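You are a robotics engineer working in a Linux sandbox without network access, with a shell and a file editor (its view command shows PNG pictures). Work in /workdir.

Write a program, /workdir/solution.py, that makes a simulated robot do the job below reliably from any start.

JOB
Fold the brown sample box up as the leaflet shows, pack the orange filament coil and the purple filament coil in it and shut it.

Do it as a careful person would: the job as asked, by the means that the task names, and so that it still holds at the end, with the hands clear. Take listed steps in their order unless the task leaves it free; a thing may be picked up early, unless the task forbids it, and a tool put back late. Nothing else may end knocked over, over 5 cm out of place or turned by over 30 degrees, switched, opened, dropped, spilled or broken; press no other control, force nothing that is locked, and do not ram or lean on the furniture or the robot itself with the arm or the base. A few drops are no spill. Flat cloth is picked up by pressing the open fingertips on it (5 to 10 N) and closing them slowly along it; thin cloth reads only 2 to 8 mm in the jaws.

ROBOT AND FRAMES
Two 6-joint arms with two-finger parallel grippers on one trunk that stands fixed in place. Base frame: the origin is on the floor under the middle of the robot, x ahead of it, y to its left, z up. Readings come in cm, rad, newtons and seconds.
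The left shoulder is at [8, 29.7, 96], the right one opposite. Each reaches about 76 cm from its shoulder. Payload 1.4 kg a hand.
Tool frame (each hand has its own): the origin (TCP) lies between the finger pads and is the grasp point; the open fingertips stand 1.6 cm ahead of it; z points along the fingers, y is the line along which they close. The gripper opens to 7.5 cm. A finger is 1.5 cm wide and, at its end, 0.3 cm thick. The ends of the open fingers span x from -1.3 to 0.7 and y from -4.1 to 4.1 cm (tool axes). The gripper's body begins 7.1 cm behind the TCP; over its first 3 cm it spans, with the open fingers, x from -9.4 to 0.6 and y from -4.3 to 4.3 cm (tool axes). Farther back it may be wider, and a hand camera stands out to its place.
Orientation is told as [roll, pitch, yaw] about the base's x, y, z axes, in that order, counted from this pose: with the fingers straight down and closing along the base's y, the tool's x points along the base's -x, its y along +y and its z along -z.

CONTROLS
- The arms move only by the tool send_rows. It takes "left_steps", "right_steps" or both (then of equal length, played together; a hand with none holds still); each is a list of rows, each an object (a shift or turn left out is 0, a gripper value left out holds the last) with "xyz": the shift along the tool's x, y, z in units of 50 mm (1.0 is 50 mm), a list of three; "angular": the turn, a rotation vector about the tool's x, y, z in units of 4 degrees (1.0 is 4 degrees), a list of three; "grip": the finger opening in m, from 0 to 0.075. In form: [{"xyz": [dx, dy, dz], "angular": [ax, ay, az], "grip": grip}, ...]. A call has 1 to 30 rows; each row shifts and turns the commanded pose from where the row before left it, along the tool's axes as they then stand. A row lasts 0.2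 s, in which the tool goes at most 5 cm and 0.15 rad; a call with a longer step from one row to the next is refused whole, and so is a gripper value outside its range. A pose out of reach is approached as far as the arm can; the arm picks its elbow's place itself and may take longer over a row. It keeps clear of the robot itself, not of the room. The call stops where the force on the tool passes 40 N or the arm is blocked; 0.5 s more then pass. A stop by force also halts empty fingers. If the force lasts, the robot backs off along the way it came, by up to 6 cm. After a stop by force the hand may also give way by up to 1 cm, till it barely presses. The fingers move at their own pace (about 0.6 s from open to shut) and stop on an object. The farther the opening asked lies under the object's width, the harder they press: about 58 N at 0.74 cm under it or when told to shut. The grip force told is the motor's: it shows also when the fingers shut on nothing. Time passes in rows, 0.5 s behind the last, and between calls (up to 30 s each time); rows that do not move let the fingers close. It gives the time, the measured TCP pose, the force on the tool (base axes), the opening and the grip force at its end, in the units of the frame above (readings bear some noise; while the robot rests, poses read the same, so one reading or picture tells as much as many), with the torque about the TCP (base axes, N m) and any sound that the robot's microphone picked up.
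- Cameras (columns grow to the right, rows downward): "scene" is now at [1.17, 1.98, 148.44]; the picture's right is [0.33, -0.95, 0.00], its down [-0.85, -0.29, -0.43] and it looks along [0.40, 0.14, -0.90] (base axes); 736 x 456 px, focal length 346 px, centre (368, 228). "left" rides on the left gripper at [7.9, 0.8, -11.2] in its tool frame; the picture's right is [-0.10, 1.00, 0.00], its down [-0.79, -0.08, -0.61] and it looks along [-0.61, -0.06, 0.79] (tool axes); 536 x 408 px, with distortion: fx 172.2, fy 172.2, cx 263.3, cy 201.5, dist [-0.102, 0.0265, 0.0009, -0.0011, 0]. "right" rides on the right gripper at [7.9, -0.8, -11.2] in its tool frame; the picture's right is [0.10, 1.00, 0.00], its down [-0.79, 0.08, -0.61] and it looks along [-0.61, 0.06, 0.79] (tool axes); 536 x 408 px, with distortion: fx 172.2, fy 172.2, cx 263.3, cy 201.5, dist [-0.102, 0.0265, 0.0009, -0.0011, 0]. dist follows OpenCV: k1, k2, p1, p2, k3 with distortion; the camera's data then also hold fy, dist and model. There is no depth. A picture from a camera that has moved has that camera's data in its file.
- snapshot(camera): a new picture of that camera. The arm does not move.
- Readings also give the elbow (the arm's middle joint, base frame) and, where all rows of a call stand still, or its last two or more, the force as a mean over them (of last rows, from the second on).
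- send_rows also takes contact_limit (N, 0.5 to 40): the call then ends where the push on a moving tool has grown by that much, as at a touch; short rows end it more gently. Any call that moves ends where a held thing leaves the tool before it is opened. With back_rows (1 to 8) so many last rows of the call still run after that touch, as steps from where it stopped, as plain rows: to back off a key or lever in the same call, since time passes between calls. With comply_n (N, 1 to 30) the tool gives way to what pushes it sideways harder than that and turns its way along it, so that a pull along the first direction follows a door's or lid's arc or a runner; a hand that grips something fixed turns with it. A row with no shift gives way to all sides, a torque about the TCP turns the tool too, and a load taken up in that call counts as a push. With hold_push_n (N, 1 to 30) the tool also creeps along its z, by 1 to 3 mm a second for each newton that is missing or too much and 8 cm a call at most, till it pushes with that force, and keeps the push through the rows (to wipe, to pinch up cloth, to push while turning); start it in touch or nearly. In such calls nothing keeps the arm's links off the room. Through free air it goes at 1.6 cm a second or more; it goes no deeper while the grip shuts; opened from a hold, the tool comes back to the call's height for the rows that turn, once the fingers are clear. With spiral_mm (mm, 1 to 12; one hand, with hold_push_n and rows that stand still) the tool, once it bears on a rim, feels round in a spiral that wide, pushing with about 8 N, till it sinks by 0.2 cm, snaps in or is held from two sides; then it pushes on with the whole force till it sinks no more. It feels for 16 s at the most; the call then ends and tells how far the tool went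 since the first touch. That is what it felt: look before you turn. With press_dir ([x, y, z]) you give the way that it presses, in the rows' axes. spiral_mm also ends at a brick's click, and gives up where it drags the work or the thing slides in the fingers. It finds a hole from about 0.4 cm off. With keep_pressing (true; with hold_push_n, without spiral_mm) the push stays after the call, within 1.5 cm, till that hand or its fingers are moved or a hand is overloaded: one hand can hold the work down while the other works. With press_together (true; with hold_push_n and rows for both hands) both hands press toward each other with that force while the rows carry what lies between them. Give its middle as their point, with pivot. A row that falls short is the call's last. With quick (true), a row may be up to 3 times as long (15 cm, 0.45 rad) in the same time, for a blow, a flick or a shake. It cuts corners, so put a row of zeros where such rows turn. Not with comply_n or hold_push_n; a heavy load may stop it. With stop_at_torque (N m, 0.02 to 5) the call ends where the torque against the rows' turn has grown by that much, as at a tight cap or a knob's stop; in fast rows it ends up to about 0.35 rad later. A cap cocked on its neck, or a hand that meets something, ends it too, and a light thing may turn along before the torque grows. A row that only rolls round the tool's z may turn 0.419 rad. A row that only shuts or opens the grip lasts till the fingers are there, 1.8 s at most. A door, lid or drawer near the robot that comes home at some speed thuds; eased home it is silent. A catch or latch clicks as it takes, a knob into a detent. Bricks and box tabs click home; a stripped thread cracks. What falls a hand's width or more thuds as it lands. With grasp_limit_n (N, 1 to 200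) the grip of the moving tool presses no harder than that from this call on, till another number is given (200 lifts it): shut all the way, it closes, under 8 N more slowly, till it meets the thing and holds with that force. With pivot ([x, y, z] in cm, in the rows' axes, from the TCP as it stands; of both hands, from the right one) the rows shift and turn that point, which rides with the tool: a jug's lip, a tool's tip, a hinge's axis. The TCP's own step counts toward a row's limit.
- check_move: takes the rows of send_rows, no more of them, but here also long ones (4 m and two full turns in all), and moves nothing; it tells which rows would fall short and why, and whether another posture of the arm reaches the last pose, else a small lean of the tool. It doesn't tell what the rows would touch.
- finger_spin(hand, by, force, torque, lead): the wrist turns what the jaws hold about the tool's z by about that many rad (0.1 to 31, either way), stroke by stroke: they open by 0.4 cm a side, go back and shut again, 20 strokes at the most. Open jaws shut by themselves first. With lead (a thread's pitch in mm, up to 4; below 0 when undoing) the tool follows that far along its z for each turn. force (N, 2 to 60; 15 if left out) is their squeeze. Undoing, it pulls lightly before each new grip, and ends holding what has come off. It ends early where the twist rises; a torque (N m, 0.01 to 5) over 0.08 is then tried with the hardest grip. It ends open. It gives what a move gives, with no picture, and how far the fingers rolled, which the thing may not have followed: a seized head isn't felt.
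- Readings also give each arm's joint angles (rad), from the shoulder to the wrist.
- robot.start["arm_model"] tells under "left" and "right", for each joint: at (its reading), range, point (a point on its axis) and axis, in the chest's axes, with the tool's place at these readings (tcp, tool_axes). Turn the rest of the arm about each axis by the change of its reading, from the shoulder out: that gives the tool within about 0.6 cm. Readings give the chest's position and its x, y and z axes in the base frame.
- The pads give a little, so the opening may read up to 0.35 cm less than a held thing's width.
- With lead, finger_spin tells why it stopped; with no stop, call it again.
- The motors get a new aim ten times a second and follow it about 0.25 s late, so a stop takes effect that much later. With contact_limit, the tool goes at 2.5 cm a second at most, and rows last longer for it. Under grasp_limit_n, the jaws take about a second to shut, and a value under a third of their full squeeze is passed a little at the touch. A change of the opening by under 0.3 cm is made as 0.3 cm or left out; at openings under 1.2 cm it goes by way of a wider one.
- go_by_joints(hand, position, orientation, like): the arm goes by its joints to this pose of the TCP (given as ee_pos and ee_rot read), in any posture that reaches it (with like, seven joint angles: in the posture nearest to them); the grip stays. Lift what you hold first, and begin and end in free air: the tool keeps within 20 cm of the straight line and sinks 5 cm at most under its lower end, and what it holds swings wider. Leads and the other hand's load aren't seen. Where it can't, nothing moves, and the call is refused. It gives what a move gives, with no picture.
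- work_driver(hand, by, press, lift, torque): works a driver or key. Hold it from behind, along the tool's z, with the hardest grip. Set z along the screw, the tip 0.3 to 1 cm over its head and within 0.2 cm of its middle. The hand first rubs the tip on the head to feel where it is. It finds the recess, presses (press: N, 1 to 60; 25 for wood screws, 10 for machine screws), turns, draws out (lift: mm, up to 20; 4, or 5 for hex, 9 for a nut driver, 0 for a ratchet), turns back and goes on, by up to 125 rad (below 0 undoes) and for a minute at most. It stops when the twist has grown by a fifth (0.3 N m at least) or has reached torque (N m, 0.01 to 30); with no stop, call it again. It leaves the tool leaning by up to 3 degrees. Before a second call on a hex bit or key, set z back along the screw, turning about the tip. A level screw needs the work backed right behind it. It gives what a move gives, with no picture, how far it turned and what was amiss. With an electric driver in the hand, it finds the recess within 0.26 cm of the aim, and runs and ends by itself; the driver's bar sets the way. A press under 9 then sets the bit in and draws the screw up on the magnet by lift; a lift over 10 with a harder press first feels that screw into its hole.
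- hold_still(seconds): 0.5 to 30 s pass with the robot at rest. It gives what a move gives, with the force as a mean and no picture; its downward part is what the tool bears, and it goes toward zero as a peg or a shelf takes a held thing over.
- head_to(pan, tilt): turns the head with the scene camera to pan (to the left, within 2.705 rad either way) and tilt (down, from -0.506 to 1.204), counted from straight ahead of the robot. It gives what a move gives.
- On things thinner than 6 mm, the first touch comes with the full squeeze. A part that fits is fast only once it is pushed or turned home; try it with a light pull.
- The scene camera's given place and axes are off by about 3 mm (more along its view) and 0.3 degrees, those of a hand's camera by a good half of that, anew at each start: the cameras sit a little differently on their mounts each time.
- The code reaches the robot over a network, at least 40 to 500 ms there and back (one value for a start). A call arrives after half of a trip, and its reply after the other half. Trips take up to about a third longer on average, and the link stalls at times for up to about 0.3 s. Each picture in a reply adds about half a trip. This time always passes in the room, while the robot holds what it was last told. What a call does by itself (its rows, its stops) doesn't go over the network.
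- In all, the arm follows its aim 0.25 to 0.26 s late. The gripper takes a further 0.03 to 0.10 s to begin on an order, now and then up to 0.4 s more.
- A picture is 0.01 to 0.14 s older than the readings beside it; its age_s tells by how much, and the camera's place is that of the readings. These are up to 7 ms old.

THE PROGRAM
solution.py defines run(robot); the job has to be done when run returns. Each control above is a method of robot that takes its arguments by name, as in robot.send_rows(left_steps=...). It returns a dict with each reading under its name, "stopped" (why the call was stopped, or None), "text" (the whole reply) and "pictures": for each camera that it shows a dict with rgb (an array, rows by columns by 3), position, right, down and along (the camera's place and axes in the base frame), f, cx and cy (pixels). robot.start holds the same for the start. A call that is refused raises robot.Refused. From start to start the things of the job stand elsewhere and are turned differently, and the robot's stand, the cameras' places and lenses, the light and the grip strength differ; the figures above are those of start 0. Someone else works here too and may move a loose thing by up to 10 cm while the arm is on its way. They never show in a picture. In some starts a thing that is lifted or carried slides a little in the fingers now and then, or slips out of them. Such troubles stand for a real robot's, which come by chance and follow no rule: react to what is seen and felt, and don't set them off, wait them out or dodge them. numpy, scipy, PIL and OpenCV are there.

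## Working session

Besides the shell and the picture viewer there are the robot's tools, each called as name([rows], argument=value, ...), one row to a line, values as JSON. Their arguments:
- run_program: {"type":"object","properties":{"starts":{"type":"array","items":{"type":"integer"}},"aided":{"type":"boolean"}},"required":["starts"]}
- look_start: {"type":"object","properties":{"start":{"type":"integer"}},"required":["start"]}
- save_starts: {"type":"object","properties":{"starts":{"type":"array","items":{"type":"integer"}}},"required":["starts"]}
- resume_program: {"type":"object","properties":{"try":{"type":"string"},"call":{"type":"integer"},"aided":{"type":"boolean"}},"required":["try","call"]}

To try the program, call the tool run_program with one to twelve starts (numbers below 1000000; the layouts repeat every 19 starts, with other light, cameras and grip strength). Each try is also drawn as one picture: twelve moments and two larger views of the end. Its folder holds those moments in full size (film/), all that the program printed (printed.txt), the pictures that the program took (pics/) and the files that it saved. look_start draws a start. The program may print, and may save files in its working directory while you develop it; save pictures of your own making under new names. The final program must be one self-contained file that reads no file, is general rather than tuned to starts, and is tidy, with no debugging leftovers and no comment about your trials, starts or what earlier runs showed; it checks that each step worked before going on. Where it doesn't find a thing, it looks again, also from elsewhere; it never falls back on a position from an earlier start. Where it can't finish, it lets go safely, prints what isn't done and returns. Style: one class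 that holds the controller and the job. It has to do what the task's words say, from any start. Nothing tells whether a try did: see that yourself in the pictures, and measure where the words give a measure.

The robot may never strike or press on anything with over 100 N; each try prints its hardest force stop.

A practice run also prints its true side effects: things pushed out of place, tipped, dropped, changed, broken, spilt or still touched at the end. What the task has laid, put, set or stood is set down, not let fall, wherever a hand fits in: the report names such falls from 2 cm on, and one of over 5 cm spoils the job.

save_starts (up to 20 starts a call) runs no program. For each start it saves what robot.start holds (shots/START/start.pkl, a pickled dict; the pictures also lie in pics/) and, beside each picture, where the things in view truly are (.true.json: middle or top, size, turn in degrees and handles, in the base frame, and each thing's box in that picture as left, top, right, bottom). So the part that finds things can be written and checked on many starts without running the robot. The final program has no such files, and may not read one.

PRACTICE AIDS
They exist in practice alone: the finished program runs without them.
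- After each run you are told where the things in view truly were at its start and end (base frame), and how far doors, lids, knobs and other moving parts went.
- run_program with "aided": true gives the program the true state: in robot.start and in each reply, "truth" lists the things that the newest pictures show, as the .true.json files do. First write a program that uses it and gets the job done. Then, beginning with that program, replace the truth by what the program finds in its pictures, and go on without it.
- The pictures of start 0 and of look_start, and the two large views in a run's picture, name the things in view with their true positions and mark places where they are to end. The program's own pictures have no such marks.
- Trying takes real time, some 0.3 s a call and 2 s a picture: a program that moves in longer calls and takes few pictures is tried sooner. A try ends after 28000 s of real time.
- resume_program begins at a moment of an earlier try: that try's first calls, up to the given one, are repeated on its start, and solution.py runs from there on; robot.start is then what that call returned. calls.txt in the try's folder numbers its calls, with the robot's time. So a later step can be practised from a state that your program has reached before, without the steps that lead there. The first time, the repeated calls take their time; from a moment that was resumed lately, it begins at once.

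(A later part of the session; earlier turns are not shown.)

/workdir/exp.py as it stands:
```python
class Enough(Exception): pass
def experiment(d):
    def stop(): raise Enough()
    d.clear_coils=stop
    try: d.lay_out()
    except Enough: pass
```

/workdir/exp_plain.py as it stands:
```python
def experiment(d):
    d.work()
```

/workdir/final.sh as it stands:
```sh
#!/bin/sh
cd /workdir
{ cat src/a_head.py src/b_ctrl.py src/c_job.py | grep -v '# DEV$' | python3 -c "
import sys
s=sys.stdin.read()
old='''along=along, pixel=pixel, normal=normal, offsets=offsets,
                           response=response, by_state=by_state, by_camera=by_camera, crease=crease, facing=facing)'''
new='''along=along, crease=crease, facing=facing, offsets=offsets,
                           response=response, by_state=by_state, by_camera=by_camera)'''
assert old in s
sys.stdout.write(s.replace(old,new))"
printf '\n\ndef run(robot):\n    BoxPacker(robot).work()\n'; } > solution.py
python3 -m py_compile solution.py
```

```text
truly, at the end (base frame, cm): brown sample box middle [46.0, 9.5, 74.1], turned 3.0 degrees; orange filament coil middle [40.9, -21.3, 74.8], turned -96.0 degrees; brown sample box inside top [46.0, 9.7, 74.3], turned 3.0 degrees; purple filament coil middle [67.4, -19.3, 74.8], turned 56.0 degrees; brown sample box inner wall middle [47.1, -8.0, 74.1], turned to -0.0 degrees (shut 90.0, open 0.0); brown sample box wall top middle [46.9, -4.8, 74.1], turned to -0.0 degrees (shut 90.0, open 0.0); brown sample box left front ear middle [36.1, -1.8, 74.1], turned to -0.0 degrees (shut 90.0, open 0.0); brown sample box back wall middle [45.4, 20.6, 74.1], turned to -0.0 degrees (shut 90.0, open 0.0); brown sample box front wall middle [46.7, -1.5, 74.1], turned to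 -0.0 degrees (shut 90.0, open 0.0); brown sample box lid middle [44.8, 31.1, 74.1], turned to 0.0 degrees (shut 90.0, open 0.0); brown sample box left back ear middle [34.9, 19.6, 74.1], turned to 0.0 degrees (shut 90.0, open 0.0); brown sample box left lid wing middle [35.3, 30.9, 74.1], turned to 0.0 degrees (shut 90.0, open 0.0); brown sample box right lid wing middle [54.2, 32.0, 74.1], turned to 0.0 degrees (shut 90.0, open 0.0); brown sample box right back ear middle [55.9, 20.9, 74.1], turned to 0.0 degrees (shut 90.0, open 0.0); brown sample box left side middle [35.5, 8.9, 74.1], turned to -0.0 degrees (shut 90.0, open 0.0); brown sample box lid flap middle [44.2, 41.2, 74.1], turned to 0.0 degrees (shut 90.0, open 0.0)
truly, parts that move: brown sample box left back ear turns from 90 (shut) to 0 (open) degrees: 0 at the start, 0 to 0 on the way, 0 at the end; brown sample box left side turns from 90 (shut) to 0 (open) degrees: -0 at the start, -0 to -0 on the way, -0 at the end; brown sample box back wall turns from 90 (shut) to 0 (open) degrees: -0 at the start, -0 to -0 on the way, -0 at the end; brown sample box left lid wing turns from 90 (shut) to 0 (open) degrees: 0 at the start, 0 to 0 on the way, 0 at the end; brown sample box lid turns from 90 (shut) to 0 (open) degrees: 0 at the start, 0 to 0 on the way, 0 at the end; brown sample box left front ear turns from 90 (shut) to 0 (open) degrees: -0 at the start, -0 to -0 on the way, -0 at the end; brown sample box right back ear turns from 90 (shut) to 0 (open) degrees: 0 at the start, 0 to 0 on the way, 0 at the end; brown sample box front wall turns from 90 (shut) to 0 (open) degrees: -0 at the start, -0 to -0 on the way, -0 at the end

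start 627: the program ran to its end; ended at 20 s after 12 calls; force stops 0; side effects: none; picture: runs/079_start627/film.png
truly, at the start (base frame, cm): brown sample box middle [36.8, 16.1, 74.1], turned -25.0 degrees; orange filament coil middle [33.5, -9.5, 75.0], turned 175.0 degrees; brown sample box inside top [36.8, 16.3, 74.3], turned -25.0 degrees; purple filament coil middle [61.1, -3.7, 74.8], turned 91.0 degrees; brown sample box back wall middle [41.4, 26.2, 74.1], turned to 0.0 degrees (shut 90.0, open 0.0); brown sample box left back ear middle [31.7, 30.3, 74.2], turned to 0.0 degrees (shut 90.0, open 0.0); brown sample box inner wall middle [29.5, 0.2, 74.1], turned to -0.0 degrees (shut 90.0, open 0.0); brown sample box left side middle [27.2, 20.5, 74.2], turned to -0.0 degrees (shut 90.0, open 0.0); brown sample box wall top middle [30.8, 3.1, 74.2], turned to -0.0 degrees (shut 90.0, open 0.0); brown sample box lid middle [45.8, 35.8, 74.1], turned to 0.0 degrees (shut 90.0, open 0.0); brown sample box left lid wing middle [37.3, 40.0, 74.1], turned to 0.0 degrees (shut 90.0, open 0.0); brown sample box right front ear middle [41.9, 1.9, 74.1], turned to -0.0 degrees (shut 90.0, open 0.0); brown sample box front wall middle [32.1, 6.0, 74.2], turned to -0.0 degrees (shut 90.0, open 0.0); brown sample box right back ear middle [50.8, 21.5, 74.2], turned to 0.0 degrees (shut 90.0, open 0.0); brown sample box right side middle [46.4, 11.7, 74.1], turned to 0.0 degrees (shut 90.0, open 0.0); brown sample box right lid wing middle [54.5, 32.1, 74.1], turned to 0.0 degrees (shut 90.0, open 0.0)
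truly, at the end (base frame, cm): brown sample box middle [36.8, 16.1, 74.1], turned -25.0 degrees; orange filament coil middle [33.5, -9.5, 75.0], turned 175.0 degrees; brown sample box inside top [36.8, 16.3, 74.3], turned -25.0 degrees; purple filament coil middle [61.1, -3.7, 74.8], turned 91.0 degrees; brown sample box left back ear middle [31.7, 30.3, 74.2], turned to 0.0 degrees (shut 90.0, open 0.0); brown sample box inner wall middle [29.5, 0.2, 74.1], turned to -0.0 degrees (shut 90.0, open 0.0); brown sample box wall top middle [30.8, 3.1, 74.2], turned to -0.0 degrees (shut 90.0, open 0.0); brown sample box front wall middle [32.1, 6.0, 74.2], turned to -0.0 degrees (shut 90.0, open 0.0); brown sample box left lid wing middle [37.3, 40.0, 74.1], turned to 0.0 degrees (shut 90.0, open 0.0); brown sample box right front ear middle [41.9, 1.9, 74.1], turned to -0.0 degrees (shut 90.0, open 0.0); brown sample box back wall middle [41.4, 26.2, 74.1], turned to 0.0 degrees (shut 90.0, open 0.0); brown sample box left side middle [27.2, 20.5, 74.2], turned to -0.0 degrees (shut 90.0, open 0.0); brown sample box lid middle [45.8, 35.8, 74.1], turned to 0.0 degrees (shut 90.0, open 0.0); brown sample box left front ear middle [22.7, 10.7, 74.2], turned to 0.0 degrees (shut 90.0, open 0.0); brown sample box right side middle [46.4, 11.7, 74.1], turned to 0.0 degrees (shut 90.0, open 0.0); brown sample box right back ear middle [50.8, 21.5, 74.2], turned to 0.0 degrees (shut 90.0, open 0.0)
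truly, parts that move: brown sample box back wall turns from 90 (shut) to 0 (open) degrees: 0 at the start, 0 to 0 on the way, 0 at the end; brown sample box left back ear turns from 90 (shut) to 0 (open) degrees: 0 at the start, 0 to 0 on the way, 0 at the end; brown sample box inner wall turns from 90 (shut) to 0 (open) degrees: -0 at the start, -0 to -0 on the way, -0 at the end; brown sample box left side turns from 90 (shut) to 0 (open) degrees: -0 at the start, -0 to -0 on the way, -0 at the end; brown sample box wall top turns from 90 (shut) to 0 (open) degrees: -0 at the start, -0 to -0 on the way, -0 at the end; brown sample box lid turns from 90 (shut) to 0 (open) degrees: 0 at the start, 0 to 0 on the way, 0 at the end; brown sample box left lid wing turns from 90 (shut) to 0 (open) degrees: 0 at the start, 0 to 0 on the way, 0 at the end; brown sample box right front ear turns from 90 (shut) to 0 (open) degrees: -0 at the start, -0 to -0 on the way, -0 at the end

start 669: the program ran to its end; ended at 21 s after 12 calls; force stops 0; side effects: none; picture: runs/079_start669/film.png
truly, at the start (base frame, cm): brown sample box middle [32.1, 28.1, 74.2], turned 2.0 degrees; orange filament coil middle [31.8, 0.7, 74.8], turned -17.0 degrees; brown sample box inside top [32.1, 28.3, 74.3], turned 2.0 degrees; purple filament coil middle [57.7, 0.9, 74.8], turned 177.0 degrees; brown sample box front wall middle [32.6, 17.1, 74.2], turned to 0.0 degrees (shut 90.0, open 0.0); brown sample box left side middle [21.5, 27.7, 74.2], turned to -0.0 degrees (shut 90.0, open 0.0); brown sample box wall top middle [32.7, 13.8, 74.2], turned to -0.0 degrees (shut 90.0, open 0.0); brown sample box left front ear middle [22.0, 16.9, 74.2], turned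 to 0.0 degrees (shut 90.0, open 0.0); brown sample box right side middle [42.6, 28.6, 74.2], turned to -0.0 degrees (shut 90.0, open 0.0); brown sample box back wall middle [31.6, 39.2, 74.2], turned to -0.1 degrees (shut 90.0, open 0.0); brown sample box right front ear middle [43.1, 17.8, 74.2], turned to 0.0 degrees (shut 90.0, open 0.0); brown sample box inner wall middle [32.8, 10.6, 74.2], turned to -0.0 degrees (shut 90.0, open 0.0); brown sample box left back ear middle [21.1, 38.4, 74.2], turned to -0.0 degrees (shut 90.0, open 0.0); brown sample box right back ear middle [42.2, 39.3, 74.2], turned to -0.0 degrees (shut 90.0, open 0.0); brown sample box lid middle [31.1, 49.7, 74.2], turned to 0.0 degrees (shut 90.0, open 0.0); brown sample box left lid wing middle [21.7, 49.7, 74.2], turned to -0.0 degrees (shut 90.0, open 0.0)
truly, at the end (base frame, cm): brown sample box middle [32.1, 28.1, 74.2], turned 2.0 degrees; orange filament coil middle [31.8, 0.7, 74.8], turned -17.0 degrees; brown sample box inside top [32.1, 28.3, 74.3], turned 2.0 degrees; purple filament coil middle [57.7, 0.9, 74.8], turned 177.0 degrees; brown sample box wall top middle [32.7, 13.8, 74.2], turned to -0.0 degrees (shut 90.0, open 0.0); brown sample box inner wall middle [32.8, 10.6, 74.2], turned to -0.0 degrees (shut 90.0, open 0.0); brown sample box back wall middle [31.6, 39.2, 74.2], turned to -0.1 degrees (shut 90.0, open 0.0); brown sample box front wall middle [32.6, 17.1, 74.2], turned to 0.0 degrees (shut 90.0, open 0.0); brown sample box lid middle [31.1, 49.7, 74.2], turned to 0.0 degrees (shut 90.0, open 0.0); brown sample box left front ear middle [22.0, 16.9, 74.2], turned to 0.0 degrees (shut 90.0, open 0.0); brown sample box left back ear middle [21.1, 38.4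, 74.2], turned to -0.0 degrees (shut 90.0, open 0.0); brown sample box left lid wing middle [21.7, 49.7, 74.2], turned to -0.0 degrees (shut 90.0, open 0.0); brown sample box right lid wing middle [40.6, 50.5, 74.2], turned to -0.0 degrees (shut 90.0, open 0.0); brown sample box right back ear middle [42.2, 39.3, 74.2], turned to -0.0 degrees (shut 90.0, open 0.0); brown sample box right front ear middle [43.1, 17.8, 74.2], turned to 0.0 degrees (shut 90.0, open 0.0); brown sample box lid flap middle [30.7, 59.8, 74.1], turned to -0.0 degrees (shut 90.0, open 0.0)
truly, parts that move: brown sample box front wall turns from 90 (shut) to 0 (open) degrees: 0 at the start, 0 to 0 on the way, 0 at the end; brown sample box left side turns from 90 (shut) to 0 (open) degrees: -0 at the start, -0 to -0 on the way, -0 at the end; brown sample box wall top turns from 90 (shut) to 0 (open) degrees: -0 at the start, -0 to -0 on the way, -0 at the end; brown sample box left front ear turns from 90 (shut) to 0 (open) degrees: 0 at the start, 0 to 0 on the way, 0 at the end; brown sample box right side turns from 90 (shut) to 0 (open) degrees: -0 at the start, -0 to -0 on the way, -0 at the end; brown sample box back wall turns from 90 (shut) to 0 (open) degrees: -0.1 at the start, -0.1 to -0.1 on the way, -0.1 at the end; brown sample box right front ear turns from 90 (shut) to 0 (open) degrees: 0 at the start, 0 to 0 on the way, 0 at the end; brown sample box inner wall turns from 90 (shut) to 0 (open) degrees: -0 at the start, -0 to -0 on the way, -0 at the end

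start 758: the program ran to its end; ended at 18 s after 12 calls; force stops 0; side effects: none; picture: runs/079_start758/film.png
truly, at the start (base frame, cm): brown sample box middle [46.0, 9.5, 74.1], turned 3.0 degrees; orange filament coil middle [40.9, -21.3, 74.8], turned -96.0 degrees; brown sample box inside top [46.0, 9.7, 74.3], turned 3.0 degrees; purple filament coil middle [67.4, -19.3, 74.8], turned 56.0 degrees; brown sample box inner wall middle [47.1, -8.0, 74.1], turned to -0.0 degrees (shut 90.0, open 0.0); brown sample box left front ear middle [36.1, -1.8, 74.1], turned to -0.0 degrees (shut 90.0, open 0.0); brown sample box wall top middle [46.9, -4.8, 74.1], turned to -0.0 degrees (shut 90.0, open 0.0); brown sample box front wall middle [46.7, -1.5, 74.1], turned to -0.0 degrees (shut 90.0, open 0.0); brown sample box left lid wing middle [35.3, 30.9, 74.1], turned to 0.0 degrees (shut 90.0, open 0.0); brown sample box lid flap middle [44.2, 41.2, 74.1], turned to 0.0 degrees (shut 90.0, open 0.0); brown sample box left side middle [35.5, 8.9, 74.1], turned to -0.0 degrees (shut 90.0, open 0.0); brown sample box right front ear middle [57.2, -0.6, 74.1], turned to -0.0 degrees (shut 90.0, open 0.0); brown sample box lid middle [44.8, 31.1, 74.1], turned to 0.0 degrees (shut 90.0, open 0.0); third computer middle [26.5, 76.0, 82.6], turned 150.0 degrees; brown sample box left back ear middle [34.9, 19.6, 74.1], turned to 0.0 degrees (shut 90.0, open 0.0); brown sample box right side middle [56.6, 10.1, 74.1], turned to -0.0 degrees (shut 90.0, open 0.0)
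truly, at the end (base frame, cm): brown sample box middle [46.0, 9.5, 74.1], turned 3.0 degrees; orange filament coil middle [40.9, -21.3, 74.8], turned -96.0 degrees; brown sample box inside top [46.0, 9.7, 74.3], turned 3.0 degrees; purple filament coil middle [67.4, -19.3, 74.8], turned 56.0 degrees; brown sample box back wall middle [45.4, 20.6, 74.1], turned to -0.0 degrees (shut 90.0, open 0.0); brown sample box inner wall middle [47.1, -8.0, 74.1], turned to -0.0 degrees (shut 90.0, open 0.0); brown sample box wall top middle [46.9, -4.8, 74.1], turned to -0.0 degrees (shut 90.0, open 0.0); brown sample box lid middle [44.8, 31.1, 74.1], turned to 0.0 degrees (shut 90.0, open 0.0); brown sample box left front ear middle [36.1, -1.8, 74.1], turned to -0.0 degrees (shut 90.0, open 0.0); brown sample box left back ear middle [34.9, 19.6, 74.1], turned to 0.0 degrees (shut 90.0, open 0.0); brown sample box front wall middle [46.7, -1.5, 74.1], turned to -0.0 degrees (shut 90.0, open 0.0); brown sample box left lid wing middle [35.3, 30.9, 74.1], turned to 0.0 degrees (shut 90.0, open 0.0); brown sample box right lid wing middle [54.2, 32.0, 74.1], turned to 0.0 degrees (shut 90.0, open 0.0); brown sample box right back ear middle [55.9, 20.9, 74.1], turned to 0.0 degrees (shut 90.0, open 0.0); brown sample box left side middle [35.5, 8.9, 74.1], turned to -0.0 degrees (shut 90.0, open 0.0); brown sample box lid flap middle [44.2, 41.2, 74.1], turned to 0.0 degrees (shut 90.0, open 0.0)
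truly, parts that move: brown sample box inner wall turns from 90 (shut) to 0 (open) degrees: -0 at the start, -0 to -0 on the way, -0 at the end; brown sample box left front ear turns from 90 (shut) to 0 (open) degrees: -0 at the start, -0 to -0 on the way, -0 at the end; brown sample box wall top turns from 90 (shut) to 0 (open) degrees: -0 at the start, -0 to -0 on the way, -0 at the end; brown sample box front wall turns from 90 (shut) to 0 (open) degrees: -0 at the start, -0 to -0 on the way, -0 at the end; brown sample box left lid wing turns from 90 (shut) to 0 (open) degrees: 0 at the start, 0 to 0 on the way, 0 at the end; brown sample box lid flap turns from 90 (shut) to 0 (open) degrees: 0 at the start, 0 to 0 on the way, 0 at the end; brown sample box left side turns from 90 (shut) to 0 (open) degrees: -0 at the start, -0 to -0 on the way, -0 at the end; brown sample box right front ear turns from 90 (shut) to 0 (open) degrees: -0 at the start, -0 to -0 on the way, -0 at the end

start 1067: the program ran to its end; ended at 23 s after 12 calls; force stops 0; side effects: none; picture: runs/079_start1067/film.png
truly, at the start (base frame, cm): brown sample box middle [31.2, 1.0, 74.1], turned 3.0 degrees; orange filament coil middle [29.8, -21.8, 75.0], turned -67.0 degrees; brown sample box inside top [31.2, 1.2, 74.3], turned 3.0 degrees; purple filament coil middle [60.8, -15.3, 74.8], turned 58.0 degrees; brown sample box back wall middle [30.5, 12.1, 74.1], turned to 0.0 degrees (shut 90.0, open 0.0); brown sample box right back ear middle [41.1, 12.4, 74.1], turned to 0.0 degrees (shut 90.0, open 0.0); brown sample box right side middle [41.7, 1.7, 74.1], turned to -0.0 degrees (shut 90.0, open 0.0); brown sample box left back ear middle [20.0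, 11.1, 74.1], turned to 0.0 degrees (shut 90.0, open 0.0); brown sample box lid middle [29.9, 22.6, 74.1], turned to 0.0 degrees (shut 90.0, open 0.0); brown sample box left side middle [20.6, 0.4, 74.1], turned to -0.0 degrees (shut 90.0, open 0.0); brown sample box inner wall middle [32.2, -16.5, 74.1], turned to 0.0 degrees (shut 90.0, open 0.0); brown sample box wall top middle [32.0, -13.3, 74.1], turned to -0.0 degrees (shut 90.0, open 0.0); brown sample box right lid wing middle [39.3, 23.5, 74.1], turned to 0.0 degrees (shut 90.0, open 0.0); brown sample box front wall middle [31.8, -10.0, 74.1], turned to -0.0 degrees (shut 90.0, open 0.0); brown sample box left lid wing middle [20.4, 22.4, 74.1], turned to 0.0 degrees (shut 90.0, open 0.0); brown sample box left front ear middle [21.3, -10.3, 74.1], turned to -0.0 degrees (shut 90.0, open 0.0)
truly, at the end (base frame, cm): brown sample box middle [31.2, 1.0, 74.1], turned 3.0 degrees; orange filament coil middle [29.8, -21.8, 75.0], turned -67.0 degrees; brown sample box inside top [31.2, 1.2, 74.3], turned 3.0 degrees; purple filament coil middle [60.8, -15.3, 74.8], turned 58.0 degrees; brown sample box lid middle [29.9, 22.6, 74.1], turned to 0.0 degrees (shut 90.0, open 0.0); brown sample box front wall middle [31.8, -10.0, 74.1], turned to -0.0 degrees (shut 90.0, open 0.0); brown sample box wall top middle [32.0, -13.3, 74.1], turned to -0.0 degrees (shut 90.0, open 0.0); brown sample box left lid wing middle [20.4, 22.4, 74.1], turned to 0.0 degrees (shut 90.0, open 0.0); brown sample box left front ear middle [21.3, -10.3, 74.1], turned to -0.0 degrees (shut 90.0, open 0.0); brown sample box lid flap middle [29.3, 32.7, 74.1], turned to 0.0 degrees (shut 90.0, open 0.0); brown sample box inner wall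 middle [32.2, -16.5, 74.1], turned to 0.0 degrees (shut 90.0, open 0.0); brown sample box right lid wing middle [39.3, 23.5, 74.1], turned to 0.0 degrees (shut 90.0, open 0.0); brown sample box back wall middle [30.5, 12.1, 74.1], turned to 0.0 degrees (shut 90.0, open 0.0); brown sample box left side middle [20.6, 0.4, 74.1], turned to -0.0 degrees (shut 90.0, open 0.0); brown sample box right front ear middle [42.3, -9.1, 74.2], turned to -0.0 degrees (shut 90.0, open 0.0); brown sample box left back ear middle [20.0, 11.1, 74.1], turned to 0.0 degrees (shut 90.0, open 0.0)
truly, parts that move: brown sample box back wall turns from 90 (shut) to 0 (open) degrees: 0 at the start, 0 to 0 on the way, 0 at the end; brown sample box right back ear turns from 90 (shut) to 0 (open) degrees: 0 at the start, 0 to 0 on the way, 0 at the end; brown sample box right side turns from 90 (shut) to 0 (open) degrees: -0 at the start, -0 to -0 on the way, -0 at the end; brown sample box left back ear turns from 90 (shut) to 0 (open) degrees: 0 at the start, 0 to 0 on the way, 0 at the end; brown sample box lid turns from 90 (shut) to 0 (open) degrees: 0 at the start, 0 to 0 on the way, 0 at the end; brown sample box left side turns from 90 (shut) to 0 (open) degrees: -0 at the start, -0 to -0 on the way, -0 at the end; brown sample box inner wall turns from 90 (shut) to 0 (open) degrees: 0 at the start, 0 to 0 on the way, 0 at the end; brown sample box wall top turns from 90 (shut) to 0 (open) degrees: -0 at the start, -0 to -0 on the way, -0 at the end

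start 1071: the program ran to its end; ended at 19 s after 12 calls; force stops 0; side effects: none; picture: runs/079_start1071/film.png
truly, at the start (base frame, cm): brown sample box middle [38.2, 7.5, 74.1], turned 36.0 degrees; orange filament coil middle [26.4, -18.3, 74.8], turned 144.0 degrees; brown sample box inside top [38.1, 7.6, 74.3], turned 36.0 degrees; purple filament coil middle [54.0, -19.8, 74.8], turned 66.0 degrees; brown sample box left front ear middle [36.0, -7.4, 74.1], turned to -0.0 degrees (shut 90.0, open 0.0); brown sample box inner wall middle [48.5, -6.7, 74.1], turned to -0.0 degrees (shut 90.0, open 0.0); brown sample box wall top middle [46.6, -4.1, 74.1], turned to -0.0 degrees (shut 90.0, open 0.0); brown sample box right lid wing middle [33.0, 30.8, 74.1], turned to 0.0 degrees (shut 90.0, open 0.0); brown sample box front wall middle [44.7, -1.5, 74.1], turned to -0.0 degrees (shut 90.0, open 0.0); brown sample box left side middle [29.6, 1.3, 74.1], turned to -0.0 degrees (shut 90.0, open 0.0); brown sample box lid flap middle [19.6, 33.2, 74.1], turned to 0.0 degrees (shut 90.0, open 0.0); brown sample box lid middle [25.5, 25.0, 74.1], turned to -0.0 degrees (shut 90.0, open 0.0); brown sample box right back ear middle [40.4, 22.4, 74.1], turned to 0.0 degrees (shut 90.0, open 0.0); brown sample box right front ear middle [53.1, 5.0, 74.1], turned to -0.0 degrees (shut 90.0, open 0.0); third computer middle [16.5, 76.0, 82.6], turned 150.0 degrees; brown sample box left back ear middle [23.3, 10.0, 74.1], turned to 0.0 degrees (shut 90.0, open 0.0)
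truly, at the end (base frame, cm): brown sample box middle [38.2, 7.5, 74.1], turned 36.0 degrees; orange filament coil middle [26.4, -18.3, 74.8], turned 144.0 degrees; brown sample box inside top [38.1, 7.6, 74.3], turned 36.0 degrees; purple filament coil middle [54.0, -19.8, 74.8], turned 66.0 degrees; brown sample box left front ear middle [36.0, -7.4, 74.1], turned to -0.0 degrees (shut 90.0, open 0.0); brown sample box right back ear middle [40.4, 22.4, 74.1], turned to 0.0 degrees (shut 90.0, open 0.0); brown sample box back wall middle [31.7, 16.5, 74.1], turned to -0.0 degrees (shut 90.0, open 0.0); brown sample box right lid wing middle [33.0, 30.8, 74.1], turned to 0.0 degrees (shut 90.0, open 0.0); brown sample box lid middle [25.5, 25.0, 74.1], turned to -0.0 degrees (shut 90.0, open 0.0); brown sample box left side middle [29.6, 1.3, 74.1], turned to -0.0 degrees (shut 90.0, open 0.0); brown sample box front wall middle [44.7, -1.5, 74.1], turned to -0.0 degrees (shut 90.0, open 0.0); brown sample box wall top middle [46.6, -4.1, 74.1], turned to -0.0 degrees (shut 90.0, open 0.0); brown sample box inner wall middle [48.5, -6.7, 74.1], turned to -0.0 degrees (shut 90.0, open 0.0); brown sample box right side middle [46.8, 13.7, 74.1], turned to -0.0 degrees (shut 90.0, open 0.0); brown sample box left back ear middle [23.3, 10.0, 74.1], turned to 0.0 degrees (shut 90.0, open 0.0); brown sample box left lid wing middle [17.7, 19.7, 74.1], turned to 0.0 degrees (shut 90.0, open 0.0)
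truly, parts that move: brown sample box left front ear turns from 90 (shut) to 0 (open) degrees: -0 at the start, -0 to -0 on the way, -0 at the end; brown sample box inner wall turns from 90 (shut) to 0 (open) degrees: -0 at the start, -0 to -0 on the way, -0 at the end; brown sample box wall top turns from 90 (shut) to 0 (open) degrees: -0 at the start, -0 to -0 on the way, -0 at the end; brown sample box right lid wing turns from 90 (shut) to 0 (open) degrees: 0 at the start, 0 to 0 on the way, 0 at the end; brown sample box front wall turns from 90 (shut) to 0 (open) degrees: -0 at the start, -0 to -0 on the way, -0 at the end; brown sample box left side turns from 90 (shut) to 0 (open) degrees: -0 at the start, -0 to -0 on the way, -0 at the end; brown sample box lid flap turns from 90 (shut) to 0 (open) degrees: 0 at the start, 0 to 0 on the way, 0 at the end; brown sample box lid turns from 90 (shut) to 0 (open) degrees: -0 at the start, -0 to -0 on the way, -0 at the end

start 1077: the program ran to its end; ended at 19 s after 12 calls; force stops 0; side effects: none; picture: runs/079_start1077/film.png
truly, at the start (base frame, cm): brown sample box middle [51.3, 15.1, 74.1], turned 33.0 degrees; orange filament coil middle [48.6, -16.8, 74.8], turned -157.0 degrees; brown sample box inside top [51.2, 15.3, 74.3], turned 33.0 degrees; purple filament coil middle [65.6, -14.6, 74.8], turned -63.0 degrees; brown sample box left back ear middle [36.6, 18.4, 74.1], turned to 0.0 degrees (shut 90.0, open 0.0); brown sample box left lid wing middle [31.5, 28.4, 74.1], turned to 0.0 degrees (shut 90.0, open 0.0); brown sample box left side middle [42.4, 9.4, 74.1], turned to -0.0 degrees (shut 90.0, open 0.0); brown sample box back wall middle [45.3, 24.4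, 74.1], turned to -0.0 degrees (shut 90.0, open 0.0); brown sample box lid middle [39.6, 33.3, 74.1], turned to -0.0 degrees (shut 90.0, open 0.0); brown sample box left front ear middle [48.3, 0.4, 74.1], turned to -0.0 degrees (shut 90.0, open 0.0); brown sample box lid flap middle [34.1, 41.7, 74.1], turned to 0.0 degrees (shut 90.0, open 0.0); brown sample box right back ear middle [54.3, 29.9, 74.1], turned to 0.0 degrees (shut 90.0, open 0.0); brown sample box right lid wing middle [47.3, 38.7, 74.1], turned to 0.0 degrees (shut 90.0, open 0.0); brown sample box front wall middle [57.3, 5.8, 74.1], turned to -0.0 degrees (shut 90.0, open 0.0); brown sample box right side middle [60.2, 20.9, 74.1], turned to -0.0 degrees (shut 90.0, open 0.0); brown sample box wall top middle [59.1, 3.1, 74.1], turned to -0.0 degrees (shut 90.0, open 0.0)
truly, at the end (base frame, cm): brown sample box middle [51.3, 15.1, 74.1], turned 33.0 degrees; orange filament coil middle [48.6, -16.8, 74.8], turned -157.0 degrees; brown sample box inside top [51.2, 15.3, 74.3], turned 33.0 degrees; purple filament coil middle [65.6, -14.6, 74.8], turned -63.0 degrees; brown sample box lid middle [39.6, 33.3, 74.1], turned to -0.0 degrees (shut 90.0, open 0.0); brown sample box left front ear middle [48.3, 0.4, 74.1], turned to -0.0 degrees (shut 90.0, open 0.0); brown sample box back wall middle [45.3, 24.4, 74.1], turned to -0.0 degrees (shut 90.0, open 0.0); brown sample box left lid wing middle [31.5, 28.4, 74.1], turned to 0.0 degrees (shut 90.0, open 0.0); brown sample box right lid wing middle [47.3, 38.7, 74.1], turned to 0.0 degrees (shut 90.0, open 0.0); brown sample box left side middle [42.4, 9.4, 74.1], turned to -0.0 degrees (shut 90.0, open 0.0); brown sample box left back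 ear middle [36.6, 18.4, 74.1], turned to 0.0 degrees (shut 90.0, open 0.0); brown sample box right back ear middle [54.3, 29.9, 74.1], turned to 0.0 degrees (shut 90.0, open 0.0); brown sample box lid flap middle [34.1, 41.7, 74.1], turned to 0.0 degrees (shut 90.0, open 0.0); brown sample box front wall middle [57.3, 5.8, 74.1], turned to -0.0 degrees (shut 90.0, open 0.0); brown sample box wall top middle [59.1, 3.1, 74.1], turned to -0.0 degrees (shut 90.0, open 0.0); brown sample box inner wall middle [60.8, 0.4, 74.1], turned to -0.0 degrees (shut 90.0, open 0.0)
truly, parts that move: brown sample box left back ear turns from 90 (shut) to 0 (open) degrees: 0 at the start, 0 to 0 on the way, 0 at the end; brown sample box left lid wing turns from 90 (shut) to 0 (open) degrees: 0 at the start, 0 to 0 on the way, 0 at the end; brown sample box left side turns from 90 (shut) to 0 (open) degrees: -0 at the start, -0 to -0 on the way, -0 at the end; brown sample box back wall turns from 90 (shut) to 0 (open) degrees: -0 at the start, -0 to -0 on the way, -0 at the end; brown sample box lid turns from 90 (shut) to 0 (open) degrees: -0 at the start, -0 to -0 on the way, -0 at the end; brown sample box left front ear turns from 90 (shut) to 0 (open) degrees: -0 at the start, -0 to -0 on the way, -0 at the end; brown sample box lid flap turns from 90 (shut) to 0 (open) degrees: 0 at the start, 0 to 0 on the way, 0 at the end; brown sample box right back ear turns from 90 (shut) to 0 (open) degrees: 0 at the start, 0 to 0 on the way, 0 at the end
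```

```bash
cd /workdir && for r in runs/079*; do echo $r $(grep " see " $r/trace.txt | head -5 | awk '{print $3,$5}') $(grep -c TEXT $r/trace.txt); done; grep -h TEXT runs/079*/trace.txt | cut -c1-200 | sort | uniq -c | head
```

```text
runs/079_start1053 scene 0.91 left 0.84 right 0.85 left 0.82 right 0.77 0
runs/079_start1064 scene 0.90 left 0.84 right 0.74 left 0.84 right 0.71 0
runs/079_start1067 scene 0.82 left 0.85 right 0.87 left 0.79 right 0.88 0
runs/079_start1068 scene 0.87 left 0.85 right 0.88 left 0.80 right 0.80 0
runs/079_start1071 scene 0.89 left 0.81 right 0.88 left 0.73 right 0.84 0
runs/079_start1073 scene 0.87 left 0.74 right 0.88 left 0.80 right 0.83 0
runs/079_start1076 scene 0.91 left 0.84 right 0.80 left 0.83 right 0.70 0
runs/079_start1077 scene 0.92 left 0.82 right 0.89 left 0.75 right 0.87 0
runs/079_start568 scene 0.90 left 0.83 right 0.91 left 0.79 right 0.83 0
runs/079_start627 scene 0.89 left 0.84 right 0.78 left 0.83 right 0.72 0
runs/079_start669 scene 0.83 left 0.85 right 0.33 left 0.78 right 0.77 0
runs/079_start758 scene 0.93 left 0.84 right 0.87 left 0.81 right 0.79 0
```

```bash
cd /workdir && cp exp_plain.py exp.py && sh final.sh && awk 'length>120' solution.py; grep -n "DEV\|truth\|open(\|pickle" solution.py; wc -l solution.py; python3 -m pyflakes solution.py 2>&1 | head; cp solution.py final_080.py; md5sum solution.py
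```

```text
1791 solution.py
python3.13: No module named pyflakes
023c7b767f89903d8ead4dbdde06f669  solution.py
```

run_program(starts=[1090,1091,1092,1093,1094,1095,1096,1097,1098,1099,1100,1101])

```text
start 1090: the program ran to its end; ended at 843 s after 380 calls; force stops 2, the hardest at 40 N; side effects: none; picture: runs/080_start1090/film.png
truly, at the start (base frame, cm): brown sample box middle [38.2, 7.5, 74.1], turned 36.0 degrees; orange filament coil middle [26.4, -18.3, 74.8], turned 144.0 degrees; brown sample box inside top [38.1, 7.6, 74.3], turned 36.0 degrees; purple filament coil middle [54.0, -19.8, 74.8], turned 66.0 degrees; brown sample box left back ear middle [23.3, 10.0, 74.1], turned to 0.0 degrees (shut 90.0, open 0.0); brown sample box left side middle [29.6, 1.3, 74.1], turned to -0.0 degrees (shut 90.0, open 0.0); brown sample box back wall middle [31.7, 16.5, 74.1], turned to -0.0 degrees (shut 90.0, open 0.0); brown sample box left front ear middle [36.0, -7.4, 74.1], turned to -0.0 degrees (shut 90.0, open 0.0); brown sample box left lid wing middle [17.7, 19.7, 74.1], turned to 0.0 degrees (shut 90.0, open 0.0); brown sample box lid middle [25.5, 25.0, 74.1], turned to -0.0 degrees (shut 90.0, open 0.0); brown sample box inner wall middle [48.5, -6.7, 74.1], turned to -0.0 degrees (shut 90.0, open 0.0); brown sample box wall top middle [46.6, -4.1, 74.1], turned to -0.0 degrees (shut 90.0, open 0.0); brown sample box right back ear middle [40.4, 22.4, 74.1], turned to 0.0 degrees (shut 90.0, open 0.0); brown sample box front wall middle [44.7, -1.5, 74.1], turned to -0.0 degrees (shut 90.0, open 0.0); brown sample box right side middle [46.8, 13.7, 74.1], turned to -0.0 degrees (shut 90.0, open 0.0); brown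 sample box right lid wing middle [33.0, 30.8, 74.1], turned to 0.0 degrees (shut 90.0, open 0.0)
truly, at the end (base frame, cm): brown sample box middle [38.8, 5.7, 74.1], turned -2.0 degrees; orange filament coil middle [39.2, 5.8, 75.1], turned 109.0 degrees; brown sample box inside top [38.8, 5.8, 74.3], turned -2.0 degrees; purple filament coil middle [38.6, 6.0, 76.8], turned 48.0 degrees; third computer middle [16.5, 76.0, 82.6], turned 150.0 degrees; brown sample box left back ear middle [34.3, 13.2, 77.0], turned to 99.2 degrees (shut 90.0, open 0.0); brown sample box back wall middle [39.0, 13.9, 77.1], turned to 88.9 degrees (shut 90.0, open 0.0); brown sample box right back ear middle [43.8, 12.9, 77.1], turned to 99.2 degrees (shut 90.0, open 0.0); brown sample box wall top middle [38.5, -2.2, 80.0], turned to 87.3 degrees (shut 90.0, open 0.0); brown sample box front wall middle [38.5, -2.5, 77.1], turned to 89.5 degrees (shut 90.0, open 0.0); leaflet middle [64.8, 28.8, 87.3], turned -88.0 degrees; brown sample box inner wall middle [38.5, -1.8, 77.1], turned to 92.0 degrees (shut 90.0, open 0.0); brown sample box left lid wing middle [31.8, 6.3, 77.4], turned to 96.3 degrees (shut 90.0, open 0.0); brown sample box lid flap middle [38.5, -1.4, 76.9], turned to 86.8 degrees (shut 90.0, open 0.0); brown sample box left side middle [31.1, 5.9, 77.1], turned to 90.0 degrees (shut 90.0, open 0.0); brown sample box lid middle [38.8, 6.3, 79.7], turned to 93.2 degrees (shut 90.0, open 0.0)
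truly, parts that move: brown sample box left back ear turns from 90 (shut) to 0 (open) degrees: 0 at the start, -19 to 172 on the way, 99.2 at the end; brown sample box left side turns from 90 (shut) to 0 (open) degrees: -0 at the start, -0 to 143.5 on the way, 90 at the end; brown sample box back wall turns from 90 (shut) to 0 (open) degrees: -0 at the start, -1.3 to 90.8 on the way, 88.9 at the end; brown sample box left front ear turns from 90 (shut) to 0 (open) degrees: -0 at the start, -19.1 to 150.5 on the way, 89.6 at the end; brown sample box left lid wing turns from 90 (shut) to 0 (open) degrees: 0 at the start, 0 to 167.6 on the way, 96.3 at the end; brown sample box lid turns from 90 (shut) to 0 (open) degrees: -0 at the start, -1.2 to 93.2 on the way, 93.2 at the end; brown sample box inner wall turns from 90 (shut) to 0 (open) degrees: -0 at the start, -0 to 125.4 on the way, 92 at the end; brown sample box wall top turns from 90 (shut) to 0 (open) degrees: -0 at the start, -0.4 to 91.4 on the way, 87.3 at the end

start 1091: the program ran to its end; ended at 953 s after 415 calls; force stops 1, the hardest at 40 N; side effects: none; picture: runs/080_start1091/film.png
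truly, at the start (base frame, cm): brown sample box middle [47.3, 20.3, 74.2], turned -7.0 degrees; orange filament coil middle [40.7, -16.0, 74.8], turned -113.0 degrees; brown sample box inside top [47.3, 20.5, 74.3], turned -7.0 degrees; purple filament coil middle [64.6, -21.6, 74.8], turned 150.0 degrees; brown sample box left side middle [36.8, 21.7, 74.2], turned to -0.0 degrees (shut 90.0, open 0.0); brown sample box left front ear middle [35.4, 11.0, 74.2], turned to 0.0 degrees (shut 90.0, open 0.0); brown sample box front wall middle [45.8, 9.3, 74.2], turned to 0.0 degrees (shut 90.0, open 0.0); brown sample box left back ear middle [38.2, 32.3, 74.2], turned to -0.0 degrees (shut 90.0, open 0.0); brown sample box wall top middle [45.4, 6.1, 74.2], turned to -0.0 degrees (shut 90.0, open 0.0); brown sample box inner wall middle [45.0, 3.0, 74.2], turned to -0.0 degrees (shut 90.0, open 0.0); brown sample box back wall middle [48.7, 31.3, 74.2], turned to -0.1 degrees (shut 90.0, open 0.0); brown sample box right side middle [57.7, 19.0, 74.2], turned to -0.0 degrees (shut 90.0, open 0.0); brown sample box right front ear middle [56.3, 8.3, 74.2], turned to 0.0 degrees (shut 90.0, open 0.0); brown sample box left lid wing middle [40.7, 43.3, 74.2], turned to -0.0 degrees (shut 90.0, open 0.0); brown sample box right back ear middle [59.1, 29.6, 74.2], turned to -0.0 degrees (shut 90.0, open 0.0); brown sample box lid middle [50.0, 41.8, 74.2], turned to 0.0 degrees (shut 90.0, open 0.0)
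truly, at the end (base frame, cm): brown sample box middle [38.5, 5.7, 74.1], turned 0.0 degrees; orange filament coil middle [38.2, 5.8, 75.1], turned -135.0 degrees; brown sample box inside top [38.5, 5.9, 74.3], turned 0.0 degrees; purple filament coil middle [38.2, 6.2, 76.8], turned 148.0 degrees; third computer middle [26.5, 76.0, 82.6], turned 150.0 degrees; brown sample box left back ear middle [33.7, 13.1, 77.0], turned to 97.4 degrees (shut 90.0, open 0.0); brown sample box back wall middle [38.4, 13.9, 77.1], turned to 88.9 degrees (shut 90.0, open 0.0); brown sample box right back ear middle [43.2, 13.1, 77.1], turned to 98.5 degrees (shut 90.0, open 0.0); brown sample box wall top middle [38.6, -2.2, 80.0], turned to 87.3 degrees (shut 90.0, open 0.0); brown sample box front wall middle [38.6, -2.5, 77.1], turned to 89.5 degrees (shut 90.0, open 0.0); brown sample box inner wall middle [38.6, -1.8, 77.1], turned to 92.0 degrees (shut 90.0, open 0.0); brown sample box left lid wing middle [31.7, 6.0, 77.4], turned to 100.5 degrees (shut 90.0, open 0.0); brown sample box lid middle [38.5, 6.3, 79.7], turned to 93.4 degrees (shut 90.0, open 0.0); brown sample box lid flap middle [38.6, -1.4, 76.9], turned to 86.6 degrees (shut 90.0, open 0.0); brown sample box left side middle [30.8, 5.6, 77.1], turned to 90.1 degrees (shut 90.0, open 0.0)
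truly, parts that move: brown sample box left side turns from 90 (shut) to 0 (open) degrees: -0 at the start, -0 to 143.9 on the way, 90.1 at the end; brown sample box left front ear turns from 90 (shut) to 0 (open) degrees: 0 at the start, -20.2 to 150.1 on the way, 89.6 at the end; brown sample box front wall turns from 90 (shut) to 0 (open) degrees: 0 at the start, -1.9 to 90.5 on the way, 89.5 at the end; brown sample box left back ear turns from 90 (shut) to 0 (open) degrees: -0 at the start, -20.1 to 172 on the way, 97.4 at the end; brown sample box wall top turns from 90 (shut) to 0 (open) degrees: -0 at the start, -0.6 to 91.5 on the way, 87.3 at the end; brown sample box inner wall turns from 90 (shut) to 0 (open) degrees: -0 at the start, -0 to 129.5 on the way, 92 at the end; brown sample box back wall turns from 90 (shut) to 0 (open) degrees: -0.1 at the start, -1.3 to 90.8 on the way, 88.9 at the end; brown sample box right side turns from 90 (shut) to 0 (open) degrees: -0 at the start, -0 to 139.5 on the way, 90 at the end

start 1092: the program ran to its end; ended at 1013 s after 442 calls; force stops 0; side effects: none; picture: runs/080_start1092/film.png
truly, at the start (base frame, cm): brown sample box middle [40.8, 36.9, 74.2], turned 37.0 degrees; orange filament coil middle [41.7, -9.3, 74.8], turned 141.0 degrees; brown sample box inside top [40.7, 37.0, 74.3], turned 37.0 degrees; purple filament coil middle [61.4, -6.6, 74.8], turned 174.0 degrees; brown sample box left side middle [32.4, 30.5, 74.2], turned to -0.0 degrees (shut 90.0, open 0.0); brown sample box left back ear middle [25.9, 39.1, 74.2], turned to -0.0 degrees (shut 90.0, open 0.0); brown sample box left front ear middle [38.9, 22.0, 74.2], turned to 0.0 degrees (shut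 90.0, open 0.0); brown sample box back wall middle [34.1, 45.7, 74.2], turned to -0.1 degrees (shut 90.0, open 0.0); brown sample box front wall middle [47.5, 28.1, 74.2], turned to 0.0 degrees (shut 90.0, open 0.0); brown sample box wall top middle [49.5, 25.5, 74.2], turned to -0.0 degrees (shut 90.0, open 0.0); brown sample box left lid wing middle [20.0, 48.7, 74.2], turned to -0.0 degrees (shut 90.0, open 0.0); brown sample box inner wall middle [51.4, 23.0, 74.2], turned to -0.0 degrees (shut 90.0, open 0.0); brown sample box right side middle [49.3, 43.3, 74.2], turned to -0.0 degrees (shut 90.0, open 0.0); brown sample box lid middle [27.8, 54.1, 74.2], turned to 0.0 degrees (shut 90.0, open 0.0); brown sample box right back ear middle [42.7, 51.9, 74.2], turned to -0.0 degrees (shut 90.0, open 0.0); brown sample box right front ear middle [55.7, 34.7, 74.2], turned to 0.0 degrees (shut 90.0, open 0.0)
truly, at the end (base frame, cm): brown sample box middle [38.2, 5.7, 74.1], turned 0.0 degrees; brown sample box inside top [38.2, 5.9, 74.3], turned 0.0 degrees; purple filament coil middle [37.9, 6.5, 76.8], turned 162.0 degrees; brown sample box left back ear middle [33.5, 13.5, 77.0], turned to 91.5 degrees (shut 90.0, open 0.0); brown sample box back wall middle [38.2, 14.0, 77.1], turned to 88.1 degrees (shut 90.0, open 0.0); brown sample box right back ear middle [42.9, 13.5, 77.1], turned to 91.6 degrees (shut 90.0, open 0.0); brown sample box wall top middle [38.2, -2.1, 80.0], turned to 87.4 degrees (shut 90.0, open 0.0); brown sample box left lid wing middle [31.3, 6.2, 77.4], turned to 96.6 degrees (shut 90.0, open 0.0); brown sample box lid middle [38.2, 6.4, 79.7], turned to 94.1 degrees (shut 90.0, open 0.0); brown sample box front wall middle [38.2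, -2.4, 77.1], turned to 89.5 degrees (shut 90.0, open 0.0); brown sample box left side middle [30.6, 5.7, 77.1], turned to 90.1 degrees (shut 90.0, open 0.0); brown sample box inner wall middle [38.2, -1.7, 77.1], turned to 91.9 degrees (shut 90.0, open 0.0); brown sample box lid flap middle [38.2, -1.3, 76.9], turned to 85.8 degrees (shut 90.0, open 0.0)
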